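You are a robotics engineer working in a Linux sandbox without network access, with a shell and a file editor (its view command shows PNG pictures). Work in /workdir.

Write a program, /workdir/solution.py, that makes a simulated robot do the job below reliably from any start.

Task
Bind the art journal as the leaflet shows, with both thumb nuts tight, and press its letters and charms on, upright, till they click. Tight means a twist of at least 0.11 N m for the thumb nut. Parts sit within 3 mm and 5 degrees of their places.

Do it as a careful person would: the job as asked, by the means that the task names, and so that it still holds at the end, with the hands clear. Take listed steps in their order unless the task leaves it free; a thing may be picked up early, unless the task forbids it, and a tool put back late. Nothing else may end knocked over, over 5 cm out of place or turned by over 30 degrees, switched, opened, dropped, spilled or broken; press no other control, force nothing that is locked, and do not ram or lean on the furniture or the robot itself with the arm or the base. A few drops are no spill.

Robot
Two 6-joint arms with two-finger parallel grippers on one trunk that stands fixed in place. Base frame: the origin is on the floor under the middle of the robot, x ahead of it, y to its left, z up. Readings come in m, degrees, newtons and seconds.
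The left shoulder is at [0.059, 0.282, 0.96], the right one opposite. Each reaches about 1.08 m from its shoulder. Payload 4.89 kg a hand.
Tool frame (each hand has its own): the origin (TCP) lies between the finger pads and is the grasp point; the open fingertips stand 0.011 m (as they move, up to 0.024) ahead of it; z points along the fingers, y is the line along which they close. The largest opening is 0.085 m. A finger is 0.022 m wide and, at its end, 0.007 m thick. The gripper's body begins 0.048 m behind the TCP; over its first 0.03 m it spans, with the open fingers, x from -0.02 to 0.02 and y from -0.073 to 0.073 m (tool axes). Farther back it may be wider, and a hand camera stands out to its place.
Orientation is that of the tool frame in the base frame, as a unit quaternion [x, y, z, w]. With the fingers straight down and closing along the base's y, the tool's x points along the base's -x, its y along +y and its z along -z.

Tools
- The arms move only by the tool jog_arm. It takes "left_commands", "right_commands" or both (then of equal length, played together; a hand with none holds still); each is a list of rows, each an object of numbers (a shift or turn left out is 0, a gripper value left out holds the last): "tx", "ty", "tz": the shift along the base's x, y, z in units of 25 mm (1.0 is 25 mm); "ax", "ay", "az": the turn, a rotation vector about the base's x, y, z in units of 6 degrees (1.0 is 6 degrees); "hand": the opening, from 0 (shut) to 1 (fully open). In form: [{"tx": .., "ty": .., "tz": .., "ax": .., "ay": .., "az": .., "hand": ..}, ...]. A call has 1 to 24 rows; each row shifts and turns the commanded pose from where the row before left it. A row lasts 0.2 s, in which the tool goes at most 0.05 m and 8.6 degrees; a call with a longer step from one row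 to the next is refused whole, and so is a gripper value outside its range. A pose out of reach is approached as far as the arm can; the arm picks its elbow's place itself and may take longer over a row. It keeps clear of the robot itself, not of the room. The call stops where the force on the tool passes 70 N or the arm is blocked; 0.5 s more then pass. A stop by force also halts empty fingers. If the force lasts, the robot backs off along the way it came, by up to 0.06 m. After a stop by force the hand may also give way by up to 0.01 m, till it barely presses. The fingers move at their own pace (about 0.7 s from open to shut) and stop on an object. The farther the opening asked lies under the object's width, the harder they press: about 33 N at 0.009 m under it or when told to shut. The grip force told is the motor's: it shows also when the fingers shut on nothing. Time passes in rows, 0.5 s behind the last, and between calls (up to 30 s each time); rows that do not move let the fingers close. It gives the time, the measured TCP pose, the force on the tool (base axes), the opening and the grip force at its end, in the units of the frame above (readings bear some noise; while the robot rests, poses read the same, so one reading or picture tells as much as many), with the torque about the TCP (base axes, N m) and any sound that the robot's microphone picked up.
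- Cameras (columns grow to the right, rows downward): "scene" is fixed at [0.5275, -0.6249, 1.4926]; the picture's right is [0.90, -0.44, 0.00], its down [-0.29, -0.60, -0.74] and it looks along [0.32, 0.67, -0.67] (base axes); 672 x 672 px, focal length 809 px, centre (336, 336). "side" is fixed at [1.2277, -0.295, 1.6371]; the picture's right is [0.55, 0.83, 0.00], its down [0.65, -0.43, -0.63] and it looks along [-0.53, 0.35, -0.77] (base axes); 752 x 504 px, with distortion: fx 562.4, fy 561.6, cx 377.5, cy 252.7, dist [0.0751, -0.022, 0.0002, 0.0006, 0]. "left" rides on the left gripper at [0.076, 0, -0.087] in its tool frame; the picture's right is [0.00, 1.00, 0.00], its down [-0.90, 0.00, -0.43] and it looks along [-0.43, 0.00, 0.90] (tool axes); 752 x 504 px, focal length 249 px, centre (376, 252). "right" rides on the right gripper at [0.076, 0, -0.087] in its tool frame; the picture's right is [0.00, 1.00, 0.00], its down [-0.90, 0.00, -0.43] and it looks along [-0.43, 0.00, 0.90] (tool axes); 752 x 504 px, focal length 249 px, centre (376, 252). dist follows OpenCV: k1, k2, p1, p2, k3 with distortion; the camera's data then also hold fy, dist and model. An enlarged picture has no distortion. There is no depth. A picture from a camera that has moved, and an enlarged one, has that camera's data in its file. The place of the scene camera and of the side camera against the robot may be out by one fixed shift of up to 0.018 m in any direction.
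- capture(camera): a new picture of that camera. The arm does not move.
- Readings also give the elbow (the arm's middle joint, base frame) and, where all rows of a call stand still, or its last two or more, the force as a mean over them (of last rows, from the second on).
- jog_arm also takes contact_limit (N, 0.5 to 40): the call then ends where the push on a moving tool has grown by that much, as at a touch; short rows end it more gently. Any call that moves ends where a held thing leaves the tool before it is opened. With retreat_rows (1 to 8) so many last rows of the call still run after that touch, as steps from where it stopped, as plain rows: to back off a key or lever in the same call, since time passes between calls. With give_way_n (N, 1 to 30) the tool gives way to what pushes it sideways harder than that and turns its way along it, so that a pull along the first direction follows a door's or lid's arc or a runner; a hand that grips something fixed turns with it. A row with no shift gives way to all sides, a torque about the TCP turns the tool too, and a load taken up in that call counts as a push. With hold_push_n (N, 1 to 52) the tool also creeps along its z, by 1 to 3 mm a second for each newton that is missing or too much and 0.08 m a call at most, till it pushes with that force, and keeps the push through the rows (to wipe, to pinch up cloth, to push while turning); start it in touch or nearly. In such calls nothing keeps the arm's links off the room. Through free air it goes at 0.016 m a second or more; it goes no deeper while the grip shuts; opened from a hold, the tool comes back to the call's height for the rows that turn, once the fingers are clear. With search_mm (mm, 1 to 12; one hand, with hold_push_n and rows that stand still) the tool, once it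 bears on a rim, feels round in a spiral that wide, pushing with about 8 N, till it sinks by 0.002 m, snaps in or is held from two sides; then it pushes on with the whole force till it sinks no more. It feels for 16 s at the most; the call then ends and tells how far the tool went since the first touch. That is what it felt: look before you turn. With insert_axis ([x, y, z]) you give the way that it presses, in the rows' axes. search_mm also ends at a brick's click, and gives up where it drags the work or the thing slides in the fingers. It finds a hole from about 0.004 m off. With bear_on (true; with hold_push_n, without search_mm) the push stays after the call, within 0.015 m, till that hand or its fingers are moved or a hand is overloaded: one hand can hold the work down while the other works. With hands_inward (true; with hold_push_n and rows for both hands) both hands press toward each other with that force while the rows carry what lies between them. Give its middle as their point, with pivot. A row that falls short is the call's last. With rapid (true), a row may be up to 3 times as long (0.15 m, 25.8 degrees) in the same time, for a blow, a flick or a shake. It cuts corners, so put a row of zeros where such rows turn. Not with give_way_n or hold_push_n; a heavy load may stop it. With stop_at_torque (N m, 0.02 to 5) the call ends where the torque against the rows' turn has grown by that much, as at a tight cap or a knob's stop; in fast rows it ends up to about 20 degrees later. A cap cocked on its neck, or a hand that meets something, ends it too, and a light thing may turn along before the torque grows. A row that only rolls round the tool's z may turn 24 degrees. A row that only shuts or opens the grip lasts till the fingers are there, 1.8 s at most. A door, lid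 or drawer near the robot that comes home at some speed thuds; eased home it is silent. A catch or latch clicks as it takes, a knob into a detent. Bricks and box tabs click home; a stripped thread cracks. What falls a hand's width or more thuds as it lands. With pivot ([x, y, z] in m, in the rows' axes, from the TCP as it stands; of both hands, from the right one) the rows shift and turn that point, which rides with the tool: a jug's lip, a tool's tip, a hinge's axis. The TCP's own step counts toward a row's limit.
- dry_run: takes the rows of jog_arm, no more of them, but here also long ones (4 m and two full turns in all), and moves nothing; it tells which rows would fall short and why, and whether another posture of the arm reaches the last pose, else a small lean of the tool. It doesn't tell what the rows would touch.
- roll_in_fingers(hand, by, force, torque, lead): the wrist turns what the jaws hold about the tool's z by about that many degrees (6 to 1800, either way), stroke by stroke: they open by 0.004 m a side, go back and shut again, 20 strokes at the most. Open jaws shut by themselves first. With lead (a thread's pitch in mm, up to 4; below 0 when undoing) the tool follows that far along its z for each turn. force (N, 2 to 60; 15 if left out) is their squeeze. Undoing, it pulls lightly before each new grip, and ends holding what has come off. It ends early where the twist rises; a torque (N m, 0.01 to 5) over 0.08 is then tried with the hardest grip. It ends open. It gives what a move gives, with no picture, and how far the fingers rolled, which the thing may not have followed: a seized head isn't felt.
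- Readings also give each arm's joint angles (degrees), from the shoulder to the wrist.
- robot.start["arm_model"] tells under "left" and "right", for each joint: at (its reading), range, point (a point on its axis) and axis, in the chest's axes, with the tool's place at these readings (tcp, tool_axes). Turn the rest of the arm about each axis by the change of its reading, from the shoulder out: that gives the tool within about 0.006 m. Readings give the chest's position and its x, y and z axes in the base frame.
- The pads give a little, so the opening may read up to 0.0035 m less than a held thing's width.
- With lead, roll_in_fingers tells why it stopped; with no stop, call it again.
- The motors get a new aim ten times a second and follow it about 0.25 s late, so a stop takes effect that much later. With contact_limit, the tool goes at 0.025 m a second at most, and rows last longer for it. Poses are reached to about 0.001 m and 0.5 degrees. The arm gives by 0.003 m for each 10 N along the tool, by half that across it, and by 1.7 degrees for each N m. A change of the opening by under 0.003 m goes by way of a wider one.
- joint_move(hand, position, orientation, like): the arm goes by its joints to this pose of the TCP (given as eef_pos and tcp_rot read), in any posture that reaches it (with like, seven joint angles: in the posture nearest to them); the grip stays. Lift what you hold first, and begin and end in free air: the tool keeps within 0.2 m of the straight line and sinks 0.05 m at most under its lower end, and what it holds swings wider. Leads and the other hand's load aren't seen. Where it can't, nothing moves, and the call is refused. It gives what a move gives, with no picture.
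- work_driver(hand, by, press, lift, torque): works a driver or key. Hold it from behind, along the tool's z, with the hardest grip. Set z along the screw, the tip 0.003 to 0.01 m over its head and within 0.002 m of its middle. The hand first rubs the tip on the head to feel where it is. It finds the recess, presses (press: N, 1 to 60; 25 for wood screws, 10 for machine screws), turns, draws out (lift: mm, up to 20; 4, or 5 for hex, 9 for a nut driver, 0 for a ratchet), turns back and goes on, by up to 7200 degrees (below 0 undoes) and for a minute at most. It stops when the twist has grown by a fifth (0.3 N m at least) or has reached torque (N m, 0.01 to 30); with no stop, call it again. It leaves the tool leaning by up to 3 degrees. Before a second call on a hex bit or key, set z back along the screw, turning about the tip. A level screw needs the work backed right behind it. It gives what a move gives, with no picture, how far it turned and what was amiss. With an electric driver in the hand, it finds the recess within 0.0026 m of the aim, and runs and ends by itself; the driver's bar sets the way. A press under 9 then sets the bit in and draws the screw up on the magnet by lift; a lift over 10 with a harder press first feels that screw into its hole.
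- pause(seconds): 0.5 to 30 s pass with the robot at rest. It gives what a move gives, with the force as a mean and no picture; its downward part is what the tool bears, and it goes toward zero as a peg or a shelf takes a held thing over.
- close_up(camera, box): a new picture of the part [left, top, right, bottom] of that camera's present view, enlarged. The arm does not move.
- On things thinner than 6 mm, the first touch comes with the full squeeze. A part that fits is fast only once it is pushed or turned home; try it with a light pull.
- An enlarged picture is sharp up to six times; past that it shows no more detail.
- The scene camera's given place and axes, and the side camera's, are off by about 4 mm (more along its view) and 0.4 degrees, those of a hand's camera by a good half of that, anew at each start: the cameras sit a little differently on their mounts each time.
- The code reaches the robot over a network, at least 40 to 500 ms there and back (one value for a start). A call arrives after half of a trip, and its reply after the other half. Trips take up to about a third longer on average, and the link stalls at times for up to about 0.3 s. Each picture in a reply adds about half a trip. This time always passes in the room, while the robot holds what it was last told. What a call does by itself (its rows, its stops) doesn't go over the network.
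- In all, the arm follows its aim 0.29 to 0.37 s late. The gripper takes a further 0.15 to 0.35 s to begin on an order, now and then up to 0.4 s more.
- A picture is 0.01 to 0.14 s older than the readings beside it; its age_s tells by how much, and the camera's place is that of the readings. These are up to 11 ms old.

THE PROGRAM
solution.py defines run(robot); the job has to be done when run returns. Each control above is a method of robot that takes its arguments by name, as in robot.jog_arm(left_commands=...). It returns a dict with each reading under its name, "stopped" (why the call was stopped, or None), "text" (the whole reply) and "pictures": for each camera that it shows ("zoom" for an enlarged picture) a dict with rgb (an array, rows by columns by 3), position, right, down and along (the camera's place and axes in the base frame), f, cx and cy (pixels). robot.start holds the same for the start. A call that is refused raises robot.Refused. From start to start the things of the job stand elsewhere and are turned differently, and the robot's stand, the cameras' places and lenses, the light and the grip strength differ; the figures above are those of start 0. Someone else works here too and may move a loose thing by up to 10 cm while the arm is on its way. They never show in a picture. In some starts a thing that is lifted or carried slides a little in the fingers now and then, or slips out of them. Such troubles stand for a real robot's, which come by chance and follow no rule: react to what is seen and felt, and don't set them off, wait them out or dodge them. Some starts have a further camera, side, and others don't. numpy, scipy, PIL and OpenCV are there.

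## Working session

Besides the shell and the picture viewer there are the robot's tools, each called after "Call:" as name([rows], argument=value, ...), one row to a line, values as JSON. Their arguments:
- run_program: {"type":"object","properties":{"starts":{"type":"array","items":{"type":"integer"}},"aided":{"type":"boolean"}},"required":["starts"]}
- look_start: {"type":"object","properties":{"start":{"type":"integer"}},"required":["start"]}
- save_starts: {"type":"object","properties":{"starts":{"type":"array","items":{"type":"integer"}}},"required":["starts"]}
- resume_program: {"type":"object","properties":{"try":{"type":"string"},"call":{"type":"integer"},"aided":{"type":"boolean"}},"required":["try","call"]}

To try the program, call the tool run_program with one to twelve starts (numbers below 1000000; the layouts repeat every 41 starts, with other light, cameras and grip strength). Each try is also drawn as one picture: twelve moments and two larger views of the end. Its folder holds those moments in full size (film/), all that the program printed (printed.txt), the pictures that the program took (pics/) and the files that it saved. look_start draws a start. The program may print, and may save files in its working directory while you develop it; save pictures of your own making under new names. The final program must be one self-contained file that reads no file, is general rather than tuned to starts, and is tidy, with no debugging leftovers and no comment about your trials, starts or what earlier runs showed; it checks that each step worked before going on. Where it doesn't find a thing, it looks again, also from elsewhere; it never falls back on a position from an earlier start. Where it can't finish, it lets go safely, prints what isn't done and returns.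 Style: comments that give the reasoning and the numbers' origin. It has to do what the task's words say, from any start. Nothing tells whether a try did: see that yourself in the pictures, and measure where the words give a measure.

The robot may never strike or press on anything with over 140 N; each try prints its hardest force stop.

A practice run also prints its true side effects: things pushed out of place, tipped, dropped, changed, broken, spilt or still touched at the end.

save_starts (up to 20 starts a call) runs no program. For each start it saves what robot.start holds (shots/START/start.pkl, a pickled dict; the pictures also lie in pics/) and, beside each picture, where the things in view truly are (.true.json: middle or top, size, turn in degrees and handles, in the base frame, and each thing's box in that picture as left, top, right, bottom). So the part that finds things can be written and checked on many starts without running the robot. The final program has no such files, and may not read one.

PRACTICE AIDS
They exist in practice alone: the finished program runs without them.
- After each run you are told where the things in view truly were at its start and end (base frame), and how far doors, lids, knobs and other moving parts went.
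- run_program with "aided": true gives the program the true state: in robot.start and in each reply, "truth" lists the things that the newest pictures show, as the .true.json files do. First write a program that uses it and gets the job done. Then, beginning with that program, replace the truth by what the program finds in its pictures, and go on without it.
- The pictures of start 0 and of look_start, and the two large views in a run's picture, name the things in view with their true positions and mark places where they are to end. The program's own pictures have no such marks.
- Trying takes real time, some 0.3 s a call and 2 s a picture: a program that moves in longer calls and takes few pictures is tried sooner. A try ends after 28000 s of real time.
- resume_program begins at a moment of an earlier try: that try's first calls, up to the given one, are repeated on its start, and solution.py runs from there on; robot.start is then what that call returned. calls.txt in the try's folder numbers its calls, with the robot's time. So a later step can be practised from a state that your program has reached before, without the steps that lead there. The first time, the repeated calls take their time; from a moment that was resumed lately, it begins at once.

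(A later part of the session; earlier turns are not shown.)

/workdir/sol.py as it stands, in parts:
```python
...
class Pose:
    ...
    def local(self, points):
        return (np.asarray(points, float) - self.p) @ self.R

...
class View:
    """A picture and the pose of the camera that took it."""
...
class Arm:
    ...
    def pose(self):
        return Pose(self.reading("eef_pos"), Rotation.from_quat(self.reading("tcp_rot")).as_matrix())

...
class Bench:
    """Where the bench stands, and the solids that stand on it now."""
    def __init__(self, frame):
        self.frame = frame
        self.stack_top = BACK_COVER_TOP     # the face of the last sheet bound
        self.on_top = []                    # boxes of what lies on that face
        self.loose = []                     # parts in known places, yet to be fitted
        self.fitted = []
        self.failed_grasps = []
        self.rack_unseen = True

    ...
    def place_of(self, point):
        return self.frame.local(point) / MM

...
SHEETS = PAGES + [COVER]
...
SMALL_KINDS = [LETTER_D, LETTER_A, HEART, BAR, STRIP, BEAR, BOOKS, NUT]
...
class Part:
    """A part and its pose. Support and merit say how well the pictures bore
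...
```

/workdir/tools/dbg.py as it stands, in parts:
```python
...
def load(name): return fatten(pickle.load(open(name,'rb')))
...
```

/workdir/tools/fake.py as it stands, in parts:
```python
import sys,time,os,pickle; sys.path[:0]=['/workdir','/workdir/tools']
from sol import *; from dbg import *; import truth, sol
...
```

```bash
cd /workdir && cut -c1-200 runs/018_start19/log.txt | sed -n '91,200p' | grep -v "^ *[0-9.]* *load\|aligned" | head -70
```

```text
  455.1 sheet 64 purple page [-1.5 -0.1 60.4] y-1.0 t0.1 s0.84 m0.53 | err[-0.6 -0.  -2.7] ty-1 tt0
  455.1 ===== lay_strip ['spacer strip'] real 857
  455.1 pick spacer strip [-47.9  87.1   7.5] y9.9 t39.7 s0.98 m0.75 | err[-1.1  3.2  5.4] ty201 tt0 -> l restage c127 yaw10 lean0 o26 in[-60.    0.1  18.4]
  462.6  MISHAP the spacer strip is not where it was seen [-47.9  87.1   7.5] view 65 l p[-106.6   77.3   71.7] F[0.2, -0.5, -0.2] T[0.0, 0.02, -0.02] w26.5/0.1 r p[-378.5 -460.3  270.9] F[0.3, -0.9, 
  472.4 stock views [66, 67, 68] missing ['heart charm']
  472.4     spacer strip [-4.9 51.9 44.3] y-0.1 t0.0 s0.73 m0.50 | err[-5.1  8.  -0.8] ty0 tt0
  472.4     books charm [-97.3 246.1   5. ] y83.1 t0.0 s0.85 m0.47
  472.4 free_up spacer strip [-4.9 51.9 44.3] y-0.1 t0.0 s0.73 m0.50 | err[-5.1  8.  -0.8] ty0 tt0
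  472.4  drag spacer strip [-4.9 51.9 44.3] y-0.1 t0.0 s0.73 m0.50 | err[-5.1  8.  -0.8] ty0 tt0
  472.4  dragged to None
  472.4  drag letter A [  34.1 -123.     5. ] y-76.5 t0.0 s0.90 m0.59 | err[-0.1  0.1 -0.1] ty-77 tt0
  493.4   confirm 69 letter A [  34.3 -123.2    4.8] y-77.2 t0.9 s0.91 m0.45 | err[ 0.1 -0.1 -0.3] ty-77 tt0
  496.7   touch r p[  34.8 -123.4   33.9] F[0.5, -0.1, 1.3] T[-0.01, -0.01, -0.02] w0.0/13.6 short [-0.6  0.2 -4.5]
  498.6   push 5 True r p[  34.7 -123.4   33.8] F[-0.6, 0.1, 6.2] T[0.02, 0.03, -0.01] w0.0/14.3 yaw -76
  501.7   push 11 True r p[  51.2 -122.6   33.7] F[-1.7, 0.7, 4.2] T[0.04, 0.06, 0.0] w0.0/14.4 yaw -76
  502.8   push 1 True r p[  58.3 -122.8   34. ] F[-4.2, 1.0, 7.4] T[0.02, 0.08, 0.03] w0.0/13.8 yaw -76
  504.1  dragged to [  54.1 -123.     5. ]
  518.9  stock views [70, 71, 72] missing ['heart charm']
  518.9 free_up spacer strip [-4.9 51.9 44.3] y-0.1 t0.0 s0.73 m0.50 | err[-5.1  8.  -0.8] ty0 tt0
  518.9  drag spacer strip [-4.9 51.9 44.3] y-0.1 t0.0 s0.73 m0.50 | err[-5.1  8.  -0.8] ty0 tt0
  518.9  dragged to None
  518.9  drag letter D [-109.2  129.     3.3] y56.4 t33.1 s0.86 m0.60 | err[-0.3  0.1  0.2] ty52 tt34
  534.4   confirm 73 letter D [-109.   129.4    3.1] y56.4 t33.4 s0.74 m0.48 | err[-0.2  0.5 -0. ] ty52 tt34
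  537.7   touch l p[-114.7  129.1   35.4] F[-0.1, 0.0, 0.6] T[0.0, -0.04, -0.02] w0.0/17.7 short [-0.4  0.5 -3.7]
  539.6   push 5 True l p[-114.6  129.1   35. ] F[0.1, -0.1, 5.3] T[0.05, -0.05, 0.02] w0.0/17.7 yaw 57
  542.7   push 11 True l p[-115.2  145.5   31. ] F[-2.4, -0.7, 2.0] T[-0.01, 0.09, -0.04] w0.0/18.1 yaw 57
  543.8   push 1 True l p[-115.   153.4   28.5] F[0.4, -0.1, -0.3] T[-0.04, 0.0, -0.06] w0.0/17.6 yaw 57
  545.1  dragged to [-109.2  149.     3.3]
  554.2  stock views [74, 75, 76] missing []
  554.2      letter D [-116.3  133.8    1.9] y48.9 t42.8 s0.87 m0.58 | err[-0.5 -0.  -0.2] ty49 tt45
  554.2      heart charm [-117.3    7.2    2. ] y-70.8 t90.8 s0.85 m0.45
  554.2 free_up spacer strip [-4.9 51.9 44.3] y-0.1 t0.0 s0.73 m0.50 | err[-5.1  8.  -0.8] ty0 tt0
  554.2  drag spacer strip [-4.9 51.9 44.3] y-0.1 t0.0 s0.73 m0.50 | err[-5.1  8.  -0.8] ty0 tt0
  554.2  dragged to None
  554.2  drag bear charm [ 73.2 215.    4.6] y1.1 t1.1 s0.88 m0.52
  567.7   confirm 77 bear charm [ 73.8 215.1   4.3] y0.4 t0.3 s0.75 m0.51
  571.0   touch l p[ 75.3 216.6  35.6] F[0.3, -0.4, 0.7] T[0.0, 0.05, 0.0] w0.1/19.2 short [-0.3 -0.3 -5. ]
  572.9   push 5 True l p[ 75.5 216.5  35.5] F[-1.2, 0.7, 5.8] T[0.03, 0.05, -0.02] w0.1/18.6 yaw 1
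  576.0   push 11 True l p[ 91.2 216.6  35.4] F[-2.6, -1.0, 5.4] T[-0.02, 0.09, -0.01] w0.1/19.0 yaw 1
  577.1   push 1 True l p[ 99.8 216.7  35.4] F[-2.5, 1.6, 6.0] T[0.01, 0.07, 0.02] w0.1/18.9 yaw 1
  578.4  dragged to [ 93.2 215.    4.6]
  586.7  stock views [78, 79, 80] missing []
  586.7      thumb nut [-25.  140.2   8.2] y148.6 t3.6 s0.76 m0.69 | err[-0.1  1.3  2.1] ty9 tt0
  586.7 free_up spacer strip [-4.9 51.9 44.3] y-0.1 t0.0 s0.73 m0.50 | err[-5.1  8.  -0.8] ty0 tt0
  586.7  drag spacer strip [-4.9 51.9 44.3] y-0.1 t0.0 s0.73 m0.50 | err[-5.1  8.  -0.8] ty0 tt0
  586.7  dragged to None
  586.7  drag letter A [  54.9 -122.7    5.2] y-76.7 t1.4 s0.90 m0.61 | err[-0.3  0.4  0.1] ty-77 tt0
  605.8   confirm 81 letter A [  55.3 -122.8    5. ] y-76.6 t1.9 s0.90 m0.50 | err[ 0.2  0.3 -0.1] ty-77 tt0
  609.2   touch r p[  51.  -124.8   34.3] F[-0.3, 0.1, 1.3] T[-0.03, -0.01, -0.03] w0.0/19.2 short [-0.2  0.5 -4.1]
  611.1   push 5 True r p[  51.2 -124.7   34.1] F[-0.8, 0.0, 4.8] T[-0.04, 0.0, -0.01] w0.0/19.2 yaw -77
  614.2   push 11 True r p[  67.7 -124.    34. ] F[-2.4, 0.0, 4.4] T[-0.06, 0.0, -0.07] w0.0/19.0 yaw -77
  615.3   push 1 True r p[  75.7 -124.5   34.1] F[-2.7, 1.3, 5.2] T[-0.06, 0.05, -0.01] w0.0/19.2 yaw -77
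  616.6  dragged to [  74.9 -122.7    5.2]
  630.0  stock views [82, 83, 84] missing []
  630.0      spine bar [ 16.9 -96.    4.4] y1.6 t1.7 s0.93 m0.82 | err[-0.3  0.1  1.3] ty2 tt0
  630.0      letter A [  77.8 -122.3    5. ] y-76.6 t0.0 s0.84 m0.63 | err[-0.3 -0.2 -0.1] ty-77 tt0
  630.0 free_up spacer strip [-4.9 51.9 44.3] y-0.1 t0.0 s0.73 m0.50 | err[-5.1  8.   0.2] ty0 tt0
  630.0  drag spacer strip [-4.9 51.9 44.3] y-0.1 t0.0 s0.73 m0.50 | err[-5.1  8.   0.2] ty0 tt0
  630.0  dragged to None
  630.0  drag letter D [-78.7 191.8   5.4] y69.5 t0.7 s0.87 m0.54 | err[37.1 58.   3.2] ty49 tt44
  645.2   confirm 85 letter D [-78.8 191.9   5.3] y69.5 t0.6 s0.96 m0.42 | err[37.  58.   3.2] ty49 tt44
  648.4   touch l p[-78.4 191.9  33.9] F[0.2, 0.0, 1.6] T[0.03, -0.02, 0.01] w0.0/14.4 short [-0.3 -0.1 -3.9]
  650.3   push 5 True l p[-78.4 191.9  33.8] F[-1.3, 0.0, 7.5] T[0.0, 0.02, -0.02] w0.0/13.7 yaw 70
  653.4   push 11 True l p[-62.7 191.5  33.8] F[-2.0, -0.1, 7.1] T[0.01, 0.07, 0.02] w0.0/13.7 yaw 70
  654.5   push 1 True l p[-54.2 191.7  33.8] F[-3.6, 0.5, 5.8] T[0.02, 0.07, -0.01] w0.0/13.9 yaw 70
  655.8  dragged to [-58.7 191.8   5.4]
  665.0  stock views [86, 87, 88] missing []
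  665.0      letter D [-57.8 191.6   4.9] y69.3 t0.9 s0.84 m0.54 | err[58.  57.7  2.8] ty49 tt44
  665.0      bear charm [ 94.1 214.4   4.5] y0.1 t0.7 s0.88 m0.46
  665.0      thumb nut [-25.3 139.3   6.2] y147.4 t3.6 s0.79 m0.69 | err[-0.5  0.4  0.1] ty9 tt0
```

View /workdir/runs/018_start19/film.png

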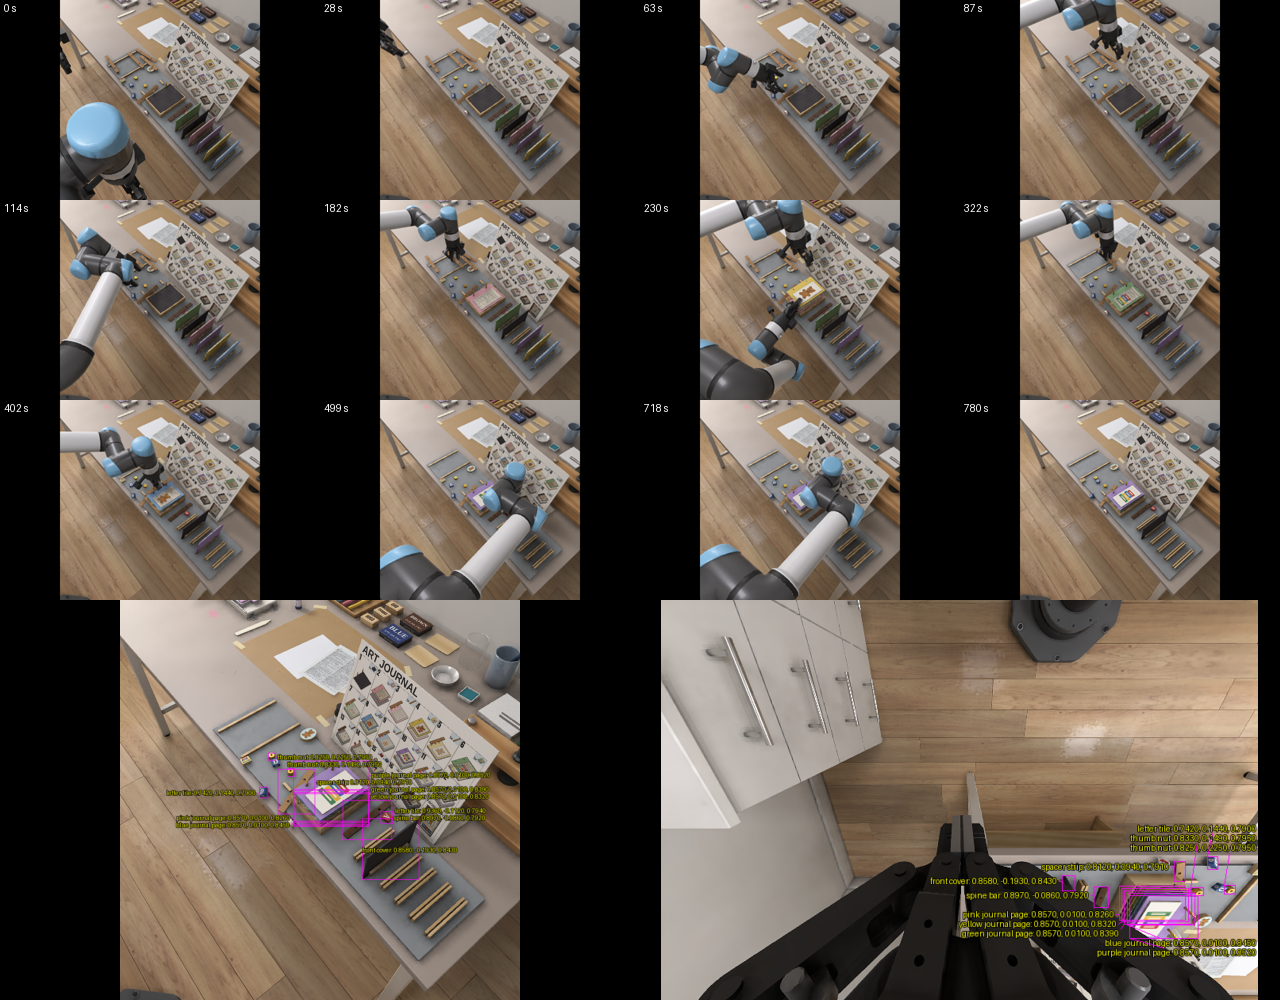

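```bash
cd /workdir && nproc && grep "=====\|END" runs/018_start7/log.txt | cut -c1-100; grep -n "screw_nut" runs/018_start7/log.txt
```

```text
2
   66.2 ===== clear_the_way [] real 124
   66.2 ===== bind_sheet ['pink page'] real 124
  115.3 ===== lay_strip ['spacer strip'] real 190
  146.8 ===== bind_sheet ['yellow page'] real 241
  177.5 ===== lay_strip ['spacer strip'] real 297
  211.0 ===== bind_sheet ['green page'] real 351
  240.1 ===== lay_strip ['spacer strip'] real 413
  272.0 ===== bind_sheet ['blue page'] real 473
  304.8 ===== lay_strip ['spacer strip'] real 547
  396.9 ===== bind_sheet ['purple page'] real 762
  426.2 ===== lay_strip ['spacer strip'] real 828
  471.3 ===== bind_sheet ['front cover'] real 906
  500.0 ===== lay_strip ['spine bar'] real 974
  527.2 ===== screw_nut [array([-40,  44])] real 1063
  697.9 ===== screw_nut [array([40, 44])] real 1966
  753.4 ===== g [] real 2252
  759.1 ===== press_ornament ['', 'letter D', -50, 10] real 2263
  779.9 ===== press_ornament ['', 'letter A', -50, -12] real 2312
  806.1 ===== press_ornament ['', 'letter D', -50, -34] real 2383
  839.1 ===== press_ornament ['', 'books charm', 54, -31] real 2459
  863.9 ===== press_ornament ['', 'heart charm', 54, 8] real 2515
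  890.6 ===== press_ornament ['', 'bear charm', 4, -12] real 2571
  921.8 END real 2645 cpu 87
140:  527.2 ===== screw_nut [array([-40,  44])] real 1063
165:  697.9 ===== screw_nut [array([40, 44])] real 1966
```

```bash
cd /workdir && awk '/screw_nut/{f=1} /measure_cover/{f=0} f' runs/018_start7/log.txt | cut -c1-170
```

```text
  527.2 ===== screw_nut [array([-40,  44])] real 1063
  527.2 pick thumb nut [-33.1 215.6   6.4] y103.0 t3.0 s0.73 m0.57 | err[0.1 0.6 0. ] ty0 tt0 -> l D c2 yaw0 lean3 o27 in[ 0.   0.  20.3]
  529.8  confirm 71 thumb nut [-33.1 215.4   6.3] y103.2 t3.0 s0.41 m0.64 | err[0.1 0.4 0. ] ty0 tt0
  537.5  MISHAP the jaws did not shut on the thumb nut as they should [-33.1 215.4   6.3] view 71 l p[-32.6 211.   71.7] F[0.8, 0.1, -0.2] T[-0.01, 0.02, 0.01] w26.6/0.1 
  545.8 stock views [72, 73, 74] missing []
  545.8 pick thumb nut [-32.8 215.2   5.6] y103.6 t3.4 s0.76 m0.52 | err[ 0.4  0.2 -0.7] ty0 tt0 -> l D c5 yaw-30 lean3 o27 in[-0.   0.  20.3]
  551.3  confirm 75 thumb nut [-33.  215.1   5.5] y103.5 t3.2 s0.52 m0.64 | err[ 0.2  0.1 -0.8] ty0 tt0
  557.8 picked l p[-31.5 215.9  50.8] F[0.5, 0.2, 0.0] T[0.0, -0.02, 0.0] w17.3/31.7
  560.8  load [76] moved 1.2 [-1.1 -0.1 -0.2] [ 0.   0.7 -0. ] thumb nut [-39.6  43.1  95.6] y119.9 t0.4 s0.77 m0.49 | err[ 1.5 -0.9 -1.8] ty9 tt2
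  562.6  aligned [-40.3  44.3  92.7] want [-40.   44.   92.5] yaw -0.0 tilt 0.4
  564.2  touch l p[-40.1  44.2 107.6] F[0.2, 0.6, 0.7] T[0.01, 0.0, 0.04] w17.3/31.6 short [-0.6  0.4 -2. ]
  565.4  load [77] moved 0.3 [ 0.1  0.  -0.1] [ 0.   0.5 -0. ] thumb nut [-39.8  43.9  95.5] y119.9 t0.7 s0.79 m0.51 | err[ 1.2 -0.1 -1.8] ty9 tt1
  567.4  aligned [-39.8  43.7  92.5] want [-40.   44.   92.5] yaw -0.0 tilt 0.2
  568.7 engaged [-39.4  43.8  85.2]
  570.5 push 5 True l p[-40.2  43.6 105.2] F[0.4, -0.2, 2.2] T[0.04, 0.05, 0.0] w17.3/31.9 yaw -54
  572.0 strokes (0, np.float64(140.0), np.float64(-190.0))
  585.6 push 17 True l p[-39.8  44.2 100.3] F[0.1, 0.7, 3.1] T[0.01, 0.01, 0.04] w18.4/31.9 yaw -190
  603.3 push 17 True l p[-40.   44.1 102.8] F[-0.3, 0.1, 2.6] T[0.03, 0.01, -0.01] w18.3/31.6 yaw -190
  622.6 push 17 True l p[-40.   44.2 100.7] F[-0.6, -1.1, 3.2] T[0.03, 0.04, 0.01] w17.0/31.4 yaw -190
  640.9 push 17 True l p[-40.3  43.9 103.3] F[0.3, 0.0, 3.0] T[0.0, -0.01, -0.02] w18.2/32.0 yaw -190
  658.7 push 17 True l p[-40.3  44.3 101. ] F[-0.1, 0.4, 3.0] T[-0.02, 0.04, 0.03] w18.3/31.7 yaw -190
  677.8 push 17 True l p[-39.9  44.  100.6] F[0.5, -0.3, 2.4] T[-0.01, -0.01, 0.04] w17.3/32.0 yaw -190
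  693.9 STOP stopped in row 10 (left hand): the torque grew by the amount asked; the commanded pose is now the measured one
  693.9 push 55 False l p[-39.7  44.1 103.3] F[-1.0, 0.0, 0.0] T[0.02, -0.01, -0.22] w17.3/31.5 yaw 93
  695.2 push 3 True l p[-39.7  44.1 103.2] F[-1.7, 0.9, 4.3] T[0.01, 0.05, -0.12] w17.3/31.4 yaw 93
  697.9 ===== screw_nut [array([40, 44])] real 1966
  697.9 pick thumb nut [ 78.  160.2   5.9] y30.3 t3.1 s0.68 m0.60 | err[ 0.2  0.1 -0.4] ty0 tt0 -> l D c4 yaw0 lean0 o27 in[ 0.  -0.  20.8]
  701.9  confirm 78 thumb nut [ 78.  160.2   5.9] y30.2 t3.1 s0.50 m0.66 | err[ 0.1  0.1 -0.5] ty0 tt0
  708.3 picked l p[ 78.1 159.8  50.9] F[-0.7, -0.2, 0.2] T[-0.02, 0.0, 0.02] w18.3/31.9
  711.1  load [79] moved 0.7 [-0.7  0.1  0.1] [-0.   0.2 -0. ] thumb nut [40.5 43.7 95.5] y29.8 t0.1 s0.72 m0.58 | err[ 0.6 -0.3 -0.8] ty0 tt4
  713.0  aligned [39.5 43.9 92. ] want [40.  44.  92.5] yaw -0.1 tilt 0.1
  714.6  touch l p[ 37.9  44.  107.3] F[-1.0, 0.6, 0.8] T[0.04, -0.01, -0.01] w18.3/31.4 short [-0.3 -0.1 -1.7]
  714.6 engaged [39.8 44.  86.4]
  716.4 push 5 True l p[ 38.3  45.  107. ] F[-0.4, -2.0, 3.1] T[0.06, 0.02, 0.05] w18.3/31.6 yaw -40
  718.0 strokes (0, np.float64(150.0), np.float64(-190.0))
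  733.2 push 17 True l p[ 40.7  44.5 100.9] F[-2.0, -2.4, 2.8] T[0.04, -0.02, 0.05] w18.1/31.6 yaw -190
  749.0 STOP stopped in row 4 (left hand): the torque grew by the amount asked; the commanded pose is now the measured one
  749.0 push 17 False l p[ 40.1  43.4 100.9] F[-0.4, 0.1, 0.5] T[-0.02, -0.03, -0.1] w18.3/32.4 yaw 94
  750.3 push 3 True l p[ 40.1  43.4 100.9] F[-0.9, -0.5, 4.3] T[0.04, 0.02, -0.11] w18.3/31.7 yaw 94
  753.4 ===== g [] real 2252
  759.1 cover front cover [-1.5 -0.  68.4] y-0.6 t0.2 s0.86 m0.43 | err[-0.5 -0.1 -2. ] ty-1 tt0
  759.1 ===== press_ornament ['', 'letter D', -50, 10] real 2263
  759.1 pick letter D [-76.8 150.1   5.2] y-105.9 t2.7 s0.72 m0.49 | err[ 0.3  0.1 -0.1] ty254 tt0 -> l D c7 yaw-16 lean0 o32 in[ 0.   0.  21.5]
  762.2  confirm 82 letter D [-76.7 149.7   5. ] y-105.9 t2.1 s0.81 m0.57 | err[ 0.5 -0.2 -0.3] ty254 tt0
  768.6 picked l p[-76.5 150.5  52.2] F[0.8, -0.3, -0.4] T[0.0, -0.01, 0.0] w22.1/31.2
  773.7  load [83] moved 1.5 [-0.5  0.   0.5] [-0.1  4.5 -0. ] letter D [-51.2  11.6  84.7] y-0.9 t4.5 s0.95 m0.34 | err[-0.1  0.6 -0.6] ty-1 tt3
  775.7  aligned [-51.5  10.2  81. ] want [-51.4  10.5  82.2] yaw 0.2 tilt 0.5
  777.0  HEARD snap
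  777.0 engaged [-51.4  10.6  74.2]
  779.9 ===== press_ornament ['', 'letter A', -50, -12] real 2312
  779.9 pick letter A [-27.9 160.1   5. ] y0.6 t1.5 s0.75 m0.51 | err[ 0.3  0.1 -0.4] ty0 tt0 -> l D c14 yaw-89 lean0 o32 in[ 0.   0.  21.1]
  788.3  confirm 84 letter A [-28.  159.6   4.7] y0.4 t1.4 s0.85 m0.54 | err[ 0.2 -0.4 -0.6] ty0 tt0
  794.6 picked l p[-28.2 158.8  51. ] F[0.2, 0.9, -0.4] T[-0.01, -0.03, 0.02] w22.0/31.7
  797.8  load [85] moved 0.5 [-0.4 -0.  -0.1] [-0.1  0.   0.1] letter A [-51.5 -12.2  85.4] y-0.8 t0.4 s0.91 m0.45 | err[ 0.5 -0.2 -0.9] ty-1 tt1
  799.8  aligned [-52.3 -11.4  82.6] want [-51.6 -11.5  82.2] yaw -0.1 tilt 0.2
  801.1 engaged [-51.6 -12.   75.4]
  803.0 HEARD snap
  803.0 push 6 True l p[-52.  -11.8  96. ] F[1.1, -2.2, 9.7] T[0.02, 0.06, 0.0] w22.0/31.9 yaw -91
  806.1 ===== press_ornament ['', 'letter D', -50, -34] real 2383
  806.1 pick letter D [-114.5  113.2    0.7] y171.2 t30.9 s0.64 m0.48 | err[-63.4 103.3 -74.6] ty0 tt0 -> l D c28 yaw81 lean31 o32 in[ 0.   0.  22.2]
  813.5  confirm 86 letter D [-114.4  113.6    0.7] y173.0 t30.7 s0.77 m0.47 | err[-63.3 102.7 -74.6] ty-1 tt0
  819.8 picked l p[-125.6  114.8   45.1] F[0.2, 0.2, 0.1] T[0.01, 0.01, 0.01] w22.7/32.0
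  827.8  load [87] moved 3.1 [-0.9 -0.3  1.4] [-2.7  6.   2. ] letter D [-51.2 -35.5  82.7] y-3.1 t6.7 s0.66 m0.53 | err[ -0.1 -24.5   7.4] ty-1 tt0
  831.1  load [88, 89] moved 2.1 [ 0.7  0.2 -1.5] [-1.1 -1.3 -0.1] letter D [-50.9 -34.5  84.3] y-3.0 t6.2 s0.63 m0.55 | err[  0.1 -23.5   9. ] ty-1 tt0
  835.0  aligned [-51.7 -33.1  82.3] want [-51.9 -33.5  82.2] yaw -0.1 tilt 0.2
  836.5  HEARD snap
  836.5  touch l p[-50.1 -31.   98.7] F[-0.3, -0.2, 0.6] T[0.07, 0.05, -0.07] w22.5/32.0 short [-0.1  0.4 -2.3]
  836.5 engaged [-51.7 -33.5  76.6]
  839.1 ===== press_ornament ['', 'books charm', 54, -31] real 2459
  839.1 pick books charm [-95.7  46.8   5.9] y83.9 t1.7 s0.63 m0.44 -> l D c5 yaw-6 lean0 o30 in[ 0.   0.  21.3]
  845.8  confirm 90 books charm [-95.2  46.    5.6] y83.8 t1.6 s0.84 m0.49
  852.4 picked l p[-95.1  46.2  52.3] F[0.3, 0.4, 0.7] T[-0.02, 0.0, 0.0] w20.0/31.4
  857.5  load [91] moved 1.0 [-0.6  0.1  0.5] [ 0.   1.2 -0.1] books charm [ 52.5 -32.6  85.1] y-0.5 t1.1 s0.81 m0.41
  859.4  aligned [ 52.7 -31.9  82.1] want [ 52.1 -31.6  82.5] yaw 0.2 tilt 0.3
  860.8  HEARD snap
  860.8 engaged [ 52.6 -31.3  75.2]
  863.9 ===== press_ornament ['', 'heart charm', 54, 8] real 2515
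  863.9 pick heart charm [-109.8  -43.8    2.5] y-129.5 t43.7 s0.65 m0.57 -> l D c28 yaw-2 lean40 o32 in[ 0.   0.  21.7]
  869.4  confirm 92 heart charm [-111.   -43.8    2.6] y-129.7 t42.9 s0.71 m0.61
  875.7 picked l p[-124.4  -43.5   44.7] F[0.1, 0.4, -0.1] T[-0.02, -0.01, 0.02] w21.6/31.7
  881.8  load [93] moved 0.6 [-0.4  0.1 -0.3] [-0.   0.5  0. ] heart charm [53.2  8.  86.5] y-0.7 t0.5 s0.71 m0.45
  886.4  aligned [51.9  7.1 82.5] want [52.6  7.4 82.6] yaw -0.0 tilt 0.2
  887.8  HEARD snap
  887.8 engaged [52.5  7.4 75.8]
  890.6 ===== press_ornament ['', 'bear charm', 4, -12] real 2571
  890.6 pick bear charm [ 73.  215.1   5.3] y-0.1 t0.7 s0.87 m0.49 -> l D c3 yaw-0 lean0 o50 in[ 0.   0.  19.4]
  896.2  confirm 94 bear charm [ 73.5 215.4   4.4] y0.3 t1.0 s0.67 m0.52
  903.2 picked l p[ 72.9 215.7  47.6] F[0.2, -0.9, -0.1] T[0.0, 0.01, 0.0] w39.7/31.0
  906.9  load [95] moved 0.7 [-0.6  0.3  0.1] [ 0.1 -0.2  0. ] bear charm [  3.1 -12.6  85.7] y-0.6 t0.4 s0.65 m0.49
  911.5  aligned [  1.5 -12.3  82.6] want [  2.4 -12.1  82.4] yaw 0.0 tilt 0.4
  912.8 engaged [  2.1 -12.3  75.4]
  914.7 HEARD snap
  914.7 push 6 True l p[  0.8 -12.5  93.2] F[0.0, 2.8, 9.4] T[-0.21, 0.0, -0.02] w39.7/31.8 yaw -1
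  921.8 END real 2645 cpu 87
```

```bash
cd /workdir && cat > tools/lv.py <<'E'
"""load a run's V.pkl; rebuild views and bench state"""
import sys,pickle,cv2,numpy as np
sys.path[:0]=['/workdir','/workdir/tools']
import sol
from sol import *
KINDS={k.name:k for k in SMALL_KINDS+SHEETS}
class Run:
    def __init__(s,name):
        s.d=pickle.load(open(f'/workdir/runs/{name}/V.pkl','rb')); s.V=s.d['views']
    def view(s,n):
        d=s.V[n]; v=View.__new__(View)
        v.rgb=cv2.imdecode(d['jpg'],1); v.f=d['f']; v.centre=d['centre']; v.pose=v.stated=d['pose']; v.tool=d['tool']; v.hands=d['hands']; v.arm=d['who']
        v.smooth=cv2.GaussianBlur(v.rgb,(0,0),0.7); v.n=n
        return v
    def snap(s,n): return s.d['end'] if n is None else s.V[n]['snap']
    def bench(s,n):
        sn=s.snap(n); b=Bench(sn['frame']); b.stack_top=sn['stack_top']; b.on_top=list(sn['on_top']); b.rack_unseen=sn['rack_unseen']
        b.loose=[Part(KINDS[k],p,a,m) for k,p,a,m in sn['loose']]; b.fitted=[Part(KINDS[k],p) for k,p in sn['fitted']]
        return b
    def truth(s,n,name=''):
        fr=s.d['end']['frame']
        return [(t['name'],(fr.local(t['centre'])*1000).round(1).tolist(),t.get('yaw'),t.get('tilt')) for t in s.V[n]['truth'] if name in t['name']]
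    def sheet(s,ns,path,cols=3,w=500):
        ims=[]
        for n in ns:
            im=s.view(n).rgb[...,::-1].copy(); im=cv2.resize(im,(w,int(w*im.shape[0]/im.shape[1])),interpolation=cv2.INTER_AREA)
            cv2.putText(im,str(n),(5,22),0,.8,(0,0,255),2); ims.append(im)
        while len(ims)%cols: ims.append(ims[0]*0)
        h=min(i.shape[0] for i in ims)
        cv2.imwrite(path,np.vstack([np.hstack([i[:h] for i in ims[k:k+cols]]) for k in range(0,len(ims),cols)]))
def pd(b,p): return f"{p.kind.name} {b.place_of(p.pose.p).round(1)} y{p.pose.yaw:.1f} t{p.pose.tilt:.1f} s{p.support:.2f} m{p.merit:.2f}"
E
python3 - <<'E'
import sys; sys.path.insert(0,'tools')
from lv import *
for nm in ('018_start7','018_start8','018_start4'):
    r=Run(nm); print(nm); last=None
    for n,v in enumerate(r.V):
        t=[x for x in r.truth(n,'nut') if x[1][2]>70]
        if t and t!=last: print(n,round(v['t']),[x[1:] for x in t])
        if t: last=t
print(r.V[80]['truth'][:3])
E
for s in 8 4; do awk '/screw_nut/{f=1} /===== g|press_orn/{f=0} f' runs/018_start$s/log.txt | grep -v "confirm\|aligned\| pick" | cut -c1-130; done
```

```text
018_start7
76 561 [([-41.1, 44.0, 97.3], -81.0, 2)]
77 565 [([-41.1, 44.0, 97.3], -81.0, 1)]
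78 702 [([-40.1, 44.0, 82.3], 25.0, 0)]
79 711 [([-40.1, 44.0, 82.3], 25.0, 0), ([39.9, 44.1, 96.3], -90.0, 4)]
80 757 [([-40.1, 44.0, 82.3], 21.0, 0), ([39.9, 44.1, 86.3], -170.0, 0)]
018_start8
73 594 [([-39.9, 43.0, 95.1], 62.0, 2)]
76 605 [([-41.9, 43.0, 97.1], 67.0, 4)]
77 738 [([-39.9, 44.0, 83.1], 144.0, 0)]
78 748 [([40.1, 43.0, 97.1], -157.0, 1), ([-39.9, 44.0, 83.1], 144.0, 0)]
79 754 [([38.1, 45.0, 98.1], -158.0, 3), ([-39.9, 44.0, 83.1], 144.0, 0)]
80 822 [([40.1, 44.0, 85.1], 10.0, 0), ([-39.9, 44.0, 83.1], 144.0, 0)]
84 854 [([40.1, 44.0, 85.1], 10.0, 0), ([-39.9, 43.0, 83.1], 144.0, 0)]
93 942 [([40.1, 44.0, 85.1], 10.0, 0), ([-39.9, 44.0, 83.1], 144.0, 0)]
106 1084 [([40.1, 44.0, 85.1], 9.0, 0), ([-39.9, 44.0, 83.1], 144.0, 0)]
113 1136 [([40.1, 44.0, 85.1], 10.0, 0), ([-39.9, 44.0, 83.1], 144.0, 0)]
018_start4
61 472 [([-40.1, 43.9, 96.1], -10.0, 0)]
62 476 [([-39.1, 43.9, 96.1], -10.0, 0)]
64 506 [([-40.1, 43.9, 87.1], -106.0, 0)]
65 516 [([38.9, 43.9, 97.1], 120.0, 4), ([-40.1, 43.9, 87.1], -106.0, 0)]
66 655 [([39.9, 43.9, 82.1], 137.0, 0), ([-40.1, 43.9, 87.1], -106.0, 0)]
[{'name': 'pink journal page', 'centre': [0.707, 0.06, 0.826], 'size': [0.108, 0.15, 0.006], 'yaw': -91.0, 'tilt': 0, 'foot_top_z': [0.823, 0.829]}, {'name': 'spacer strip', 'centre': [0.708, 0.103, 0.827], 'size': [0.018, 0.15, 0.004], 'yaw': -90.0, 'tilt': 0, 'foot_top_z': [0.825, 0.829]}, {'name': 'yellow journal page', 'centre': [0.707, 0.06, 0.833], 'size': [0.108, 0.15, 0.006], 'yaw': -91.0, 'tilt': 0, 'foot_top_z': [0.829, 0.836]}]
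  578.1 ===== screw_nut [array([-40,  44])] real 1091
  594.5  load [73] moved 3.1 [-1.4  0.2  2.2] [-0.5  1.6  4.9] thumb nut [-38.2  43.2  93.4] y-5.2 t1.8 s0.87 m0.59 | err[ 1.7  0.
  599.1  load [74, 75] moved 0.4 [ 0.2  0.  -0.3] [ 0.1  0.  -0. ] thumb nut [-38.2  43.6  93.7] y-5.2 t1.7 s0.85 m0.57 | err[ 1.7
  604.1  touch l p[-43.3  43.6 110.1] F[-0.6, -1.0, 0.9] T[-0.01, -0.01, 0.0] w17.2/22.2 short [ 0.2  0.2 -2.7]
  605.4  load [76] moved 0.1 [-0. -0. -0.] [ 0.  -0.1 -0. ] thumb nut [-40.5  43.4  95.5] y0.2 t0.0 s0.87 m0.57 | err[ 1.4  0.4 -1
  612.6  touch l p[-41.9  43.6 107.7] F[1.5, -0.3, -5.2] T[0.1, -0.01, -0.03] w17.2/23.6 short [-0.4 -0.3 -1. ]
  612.6 engaged [-39.1  43.5  85.7]
  614.6 push 5 True l p[-41.4  44.8 107.3] F[0.3, 1.4, 1.8] T[0.03, -0.01, 0.06] w17.2/22.7 yaw -41
  616.3 strokes (0, np.float64(150.0), np.float64(-180.0))
  630.9 push 17 True l p[-42.1  44.  100.3] F[-1.1, 2.0, 2.7] T[-0.03, 0.02, 0.01] w17.2/22.7 yaw -180
  650.0 push 17 True l p[-42.2  43.5 102.8] F[1.6, 2.1, 2.4] T[0.01, -0.01, 0.02] w18.3/22.5 yaw -181
  668.7 push 17 True l p[-41.5  43.2 100.7] F[1.4, 3.8, 2.5] T[-0.04, 0.02, 0.03] w18.4/22.6 yaw -180
  688.5 push 17 True l p[-41.6  43.3 100.5] F[-1.1, 3.8, 3.8] T[-0.02, -0.04, 0.07] w17.3/23.4 yaw -180
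  708.1 push 17 True l p[-40.9  43.4 100.8] F[3.7, 2.0, 2.6] T[-0.02, 0.03, 0.03] w17.2/23.0 yaw -180
  724.9 STOP stopped in row 5 (left hand): the torque grew by the amount asked; the commanded pose is now the measured one
  724.9 push 17 False l p[-40.3  44.1 100.8] F[0.2, 0.4, 1.7] T[0.05, -0.12, 0.0] w18.4/22.8 yaw 93
  726.5 push 3 True l p[-40.3  44.1 100.7] F[-0.2, 0.4, 4.2] T[0.03, -0.04, -0.07] w18.4/22.9 yaw 94
  729.9 ===== screw_nut [array([40, 44])] real 1858
  748.3  load [78] moved 2.1 [-1.3 -0.   0.7] [ 0.1  3.2 -1.6] thumb nut [41.6 43.1 94.4] y61.1 t3.1 s0.74 m0.62 | err[ 1.5  0.1 -
  752.3  touch l p[ 36.7  44.3 109.7] F[1.0, -0.4, 0.9] T[-0.01, 0.0, 0.01] w18.2/22.9 short [ 0.5 -0.6 -3.4]
  753.7  load [79] moved 0.2 [ 0.1  0.1 -0.1] [-0.  -0.1 -0. ] thumb nut [39.2 44.6 96.3] y60.2 t0.1 s0.75 m0.63 | err[ 1.1 -0.5 -
  757.9  touch l p[ 37.3  43.4 106.9] F[-0.9, -0.8, -3.5] T[0.04, 0.0, 0.0] w17.3/23.2 short [-0.1  0.2 -0.7]
  757.9 engaged [39.8 43.9 85.3]
  759.8 push 5 True l p[ 37.6  45.6 106.2] F[-1.3, -0.6, 2.6] T[-0.01, 0.01, 0.05] w17.3/22.6 yaw -33
  761.8 strokes (0, np.float64(150.0), np.float64(-180.0))
  775.0 push 17 True l p[ 39.8  44.5 102.1] F[-0.7, -3.9, 2.2] T[0.01, 0.03, 0.0] w17.2/22.6 yaw -180
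  794.2 push 17 True l p[ 40.1  44.2 101.3] F[2.4, -2.8, 2.6] T[0.0, -0.02, 0.03] w18.6/22.7 yaw -180
  813.1 STOP stopped in row 12 (left hand): the torque grew by the amount asked; the commanded pose is now the measured one
  813.1 push 17 False l p[ 40.1  42.8 100.3] F[0.0, 0.1, 1.6] T[-0.05, 0.02, -0.12] w18.2/22.5 yaw -72
  814.6 push 3 True l p[ 40.2  42.8 100.3] F[-1.3, 0.3, 5.0] T[-0.02, 0.08, -0.08] w18.2/22.6 yaw -72
  459.8 ===== screw_nut [array([-40,  44])] real 893
  471.7  load [61] moved 3.6 [-1.3  0.2  2.3] [0.2 3.1 8. ] thumb nut [-38.1  44.3  93.7] y52.3 t3.0 s0.91 m0.57 | err[ 2.   0.4 -
  475.9  load [62, 63] moved 2.0 [ 1.1  0.  -1.6] [ 0.1  0.2 -0. ] thumb nut [-39.2  44.4  95.2] y52.3 t3.2 s0.75 m0.48 | err[-0.1
  480.3  touch l p[-41.5  43.  106.7] F[0.1, 0.2, 1.0] T[-0.04, -0.02, -0.03] w17.2/40.1 short [-0.3 -0.3 -2.2]
  480.3 engaged [-40.2  43.8  86.3]
  482.1 push 5 True l p[-41.4  43.9 106.6] F[0.6, -2.0, 3.3] T[-0.02, -0.01, -0.01] w17.2/40.0 yaw -18
  483.6 strokes (0, np.float64(150.0), np.float64(-180.0))
  492.6 STOP stopped in row 5 (left hand): the torque grew by the amount asked; the commanded pose is now the measured one
  492.6 push 17 False l p[-39.8  44.4 101.8] F[0.0, 1.6, -1.2] T[-0.21, -0.07, -0.1] w17.2/39.5 yaw 95
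  494.0 push 3 True l p[-39.8  44.4 101.7] F[-2.2, 1.2, 4.5] T[-0.17, -0.04, -0.11] w17.2/39.7 yaw 95
  498.0 ===== screw_nut [array([40, 44])] real 1014
  516.2  load [65] moved 1.6 [0.1 0.2 0.3] [-1.   7.   0.4] thumb nut [39.6 43.9 95.4] y119.4 t7.2 s0.65 m0.66 | err[ 0.7 -0.  -1.
  519.6 engaged [40.6 44.3 85.5]
  521.4 push 5 True l p[ 39.6  44.6 107.2] F[-0.4, 1.5, 5.5] T[0.08, 0.05, 0.01] w18.3/39.4 yaw -55
  523.4 strokes (0, np.float64(150.0), np.float64(-180.0))
  536.6 push 17 True l p[ 40.3  44.1 100.9] F[3.6, -0.8, 2.2] T[-0.08, 0.0, 0.06] w17.2/39.6 yaw -180
  554.5 push 17 True l p[ 40.   44.  102.8] F[-0.2, 0.2, 4.2] T[0.0, 0.01, 0.02] w18.5/40.1 yaw -180
  572.5 push 17 True l p[ 39.4  43.8 100.7] F[-0.8, 0.5, 3.8] T[-0.01, 0.0, 0.03] w18.4/39.5 yaw -180
  590.7 push 17 True l p[ 39.5  43.8 103.6] F[0.0, 0.2, 0.7] T[0.01, 0.0, 0.02] w17.1/39.4 yaw -180
  608.5 push 17 True l p[ 39.6  43.8 102.2] F[0.2, 0.1, 2.2] T[0.0, 0.05, 0.03] w18.4/39.8 yaw -180
  627.7 push 17 True l p[ 40.3  43.7 100.5] F[0.6, 0.0, 3.3] T[-0.19, 0.03, 0.04] w18.7/39.9 yaw -181
  648.3 STOP stopped in row 22 (left hand): the torque grew by the amount asked; the commanded pose is now the measured one
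  648.3 push 55 False l p[ 40.1  43.7 104.4] F[0.2, -0.1, -0.3] T[0.02, 0.02, -0.11] w17.0/39.6 yaw 24
  649.7 push 3 True l p[ 40.1  43.7 104.4] F[-1.1, -0.2, 4.1] T[0.02, 0.06, -0.03] w17.0/39.8 yaw 25
```

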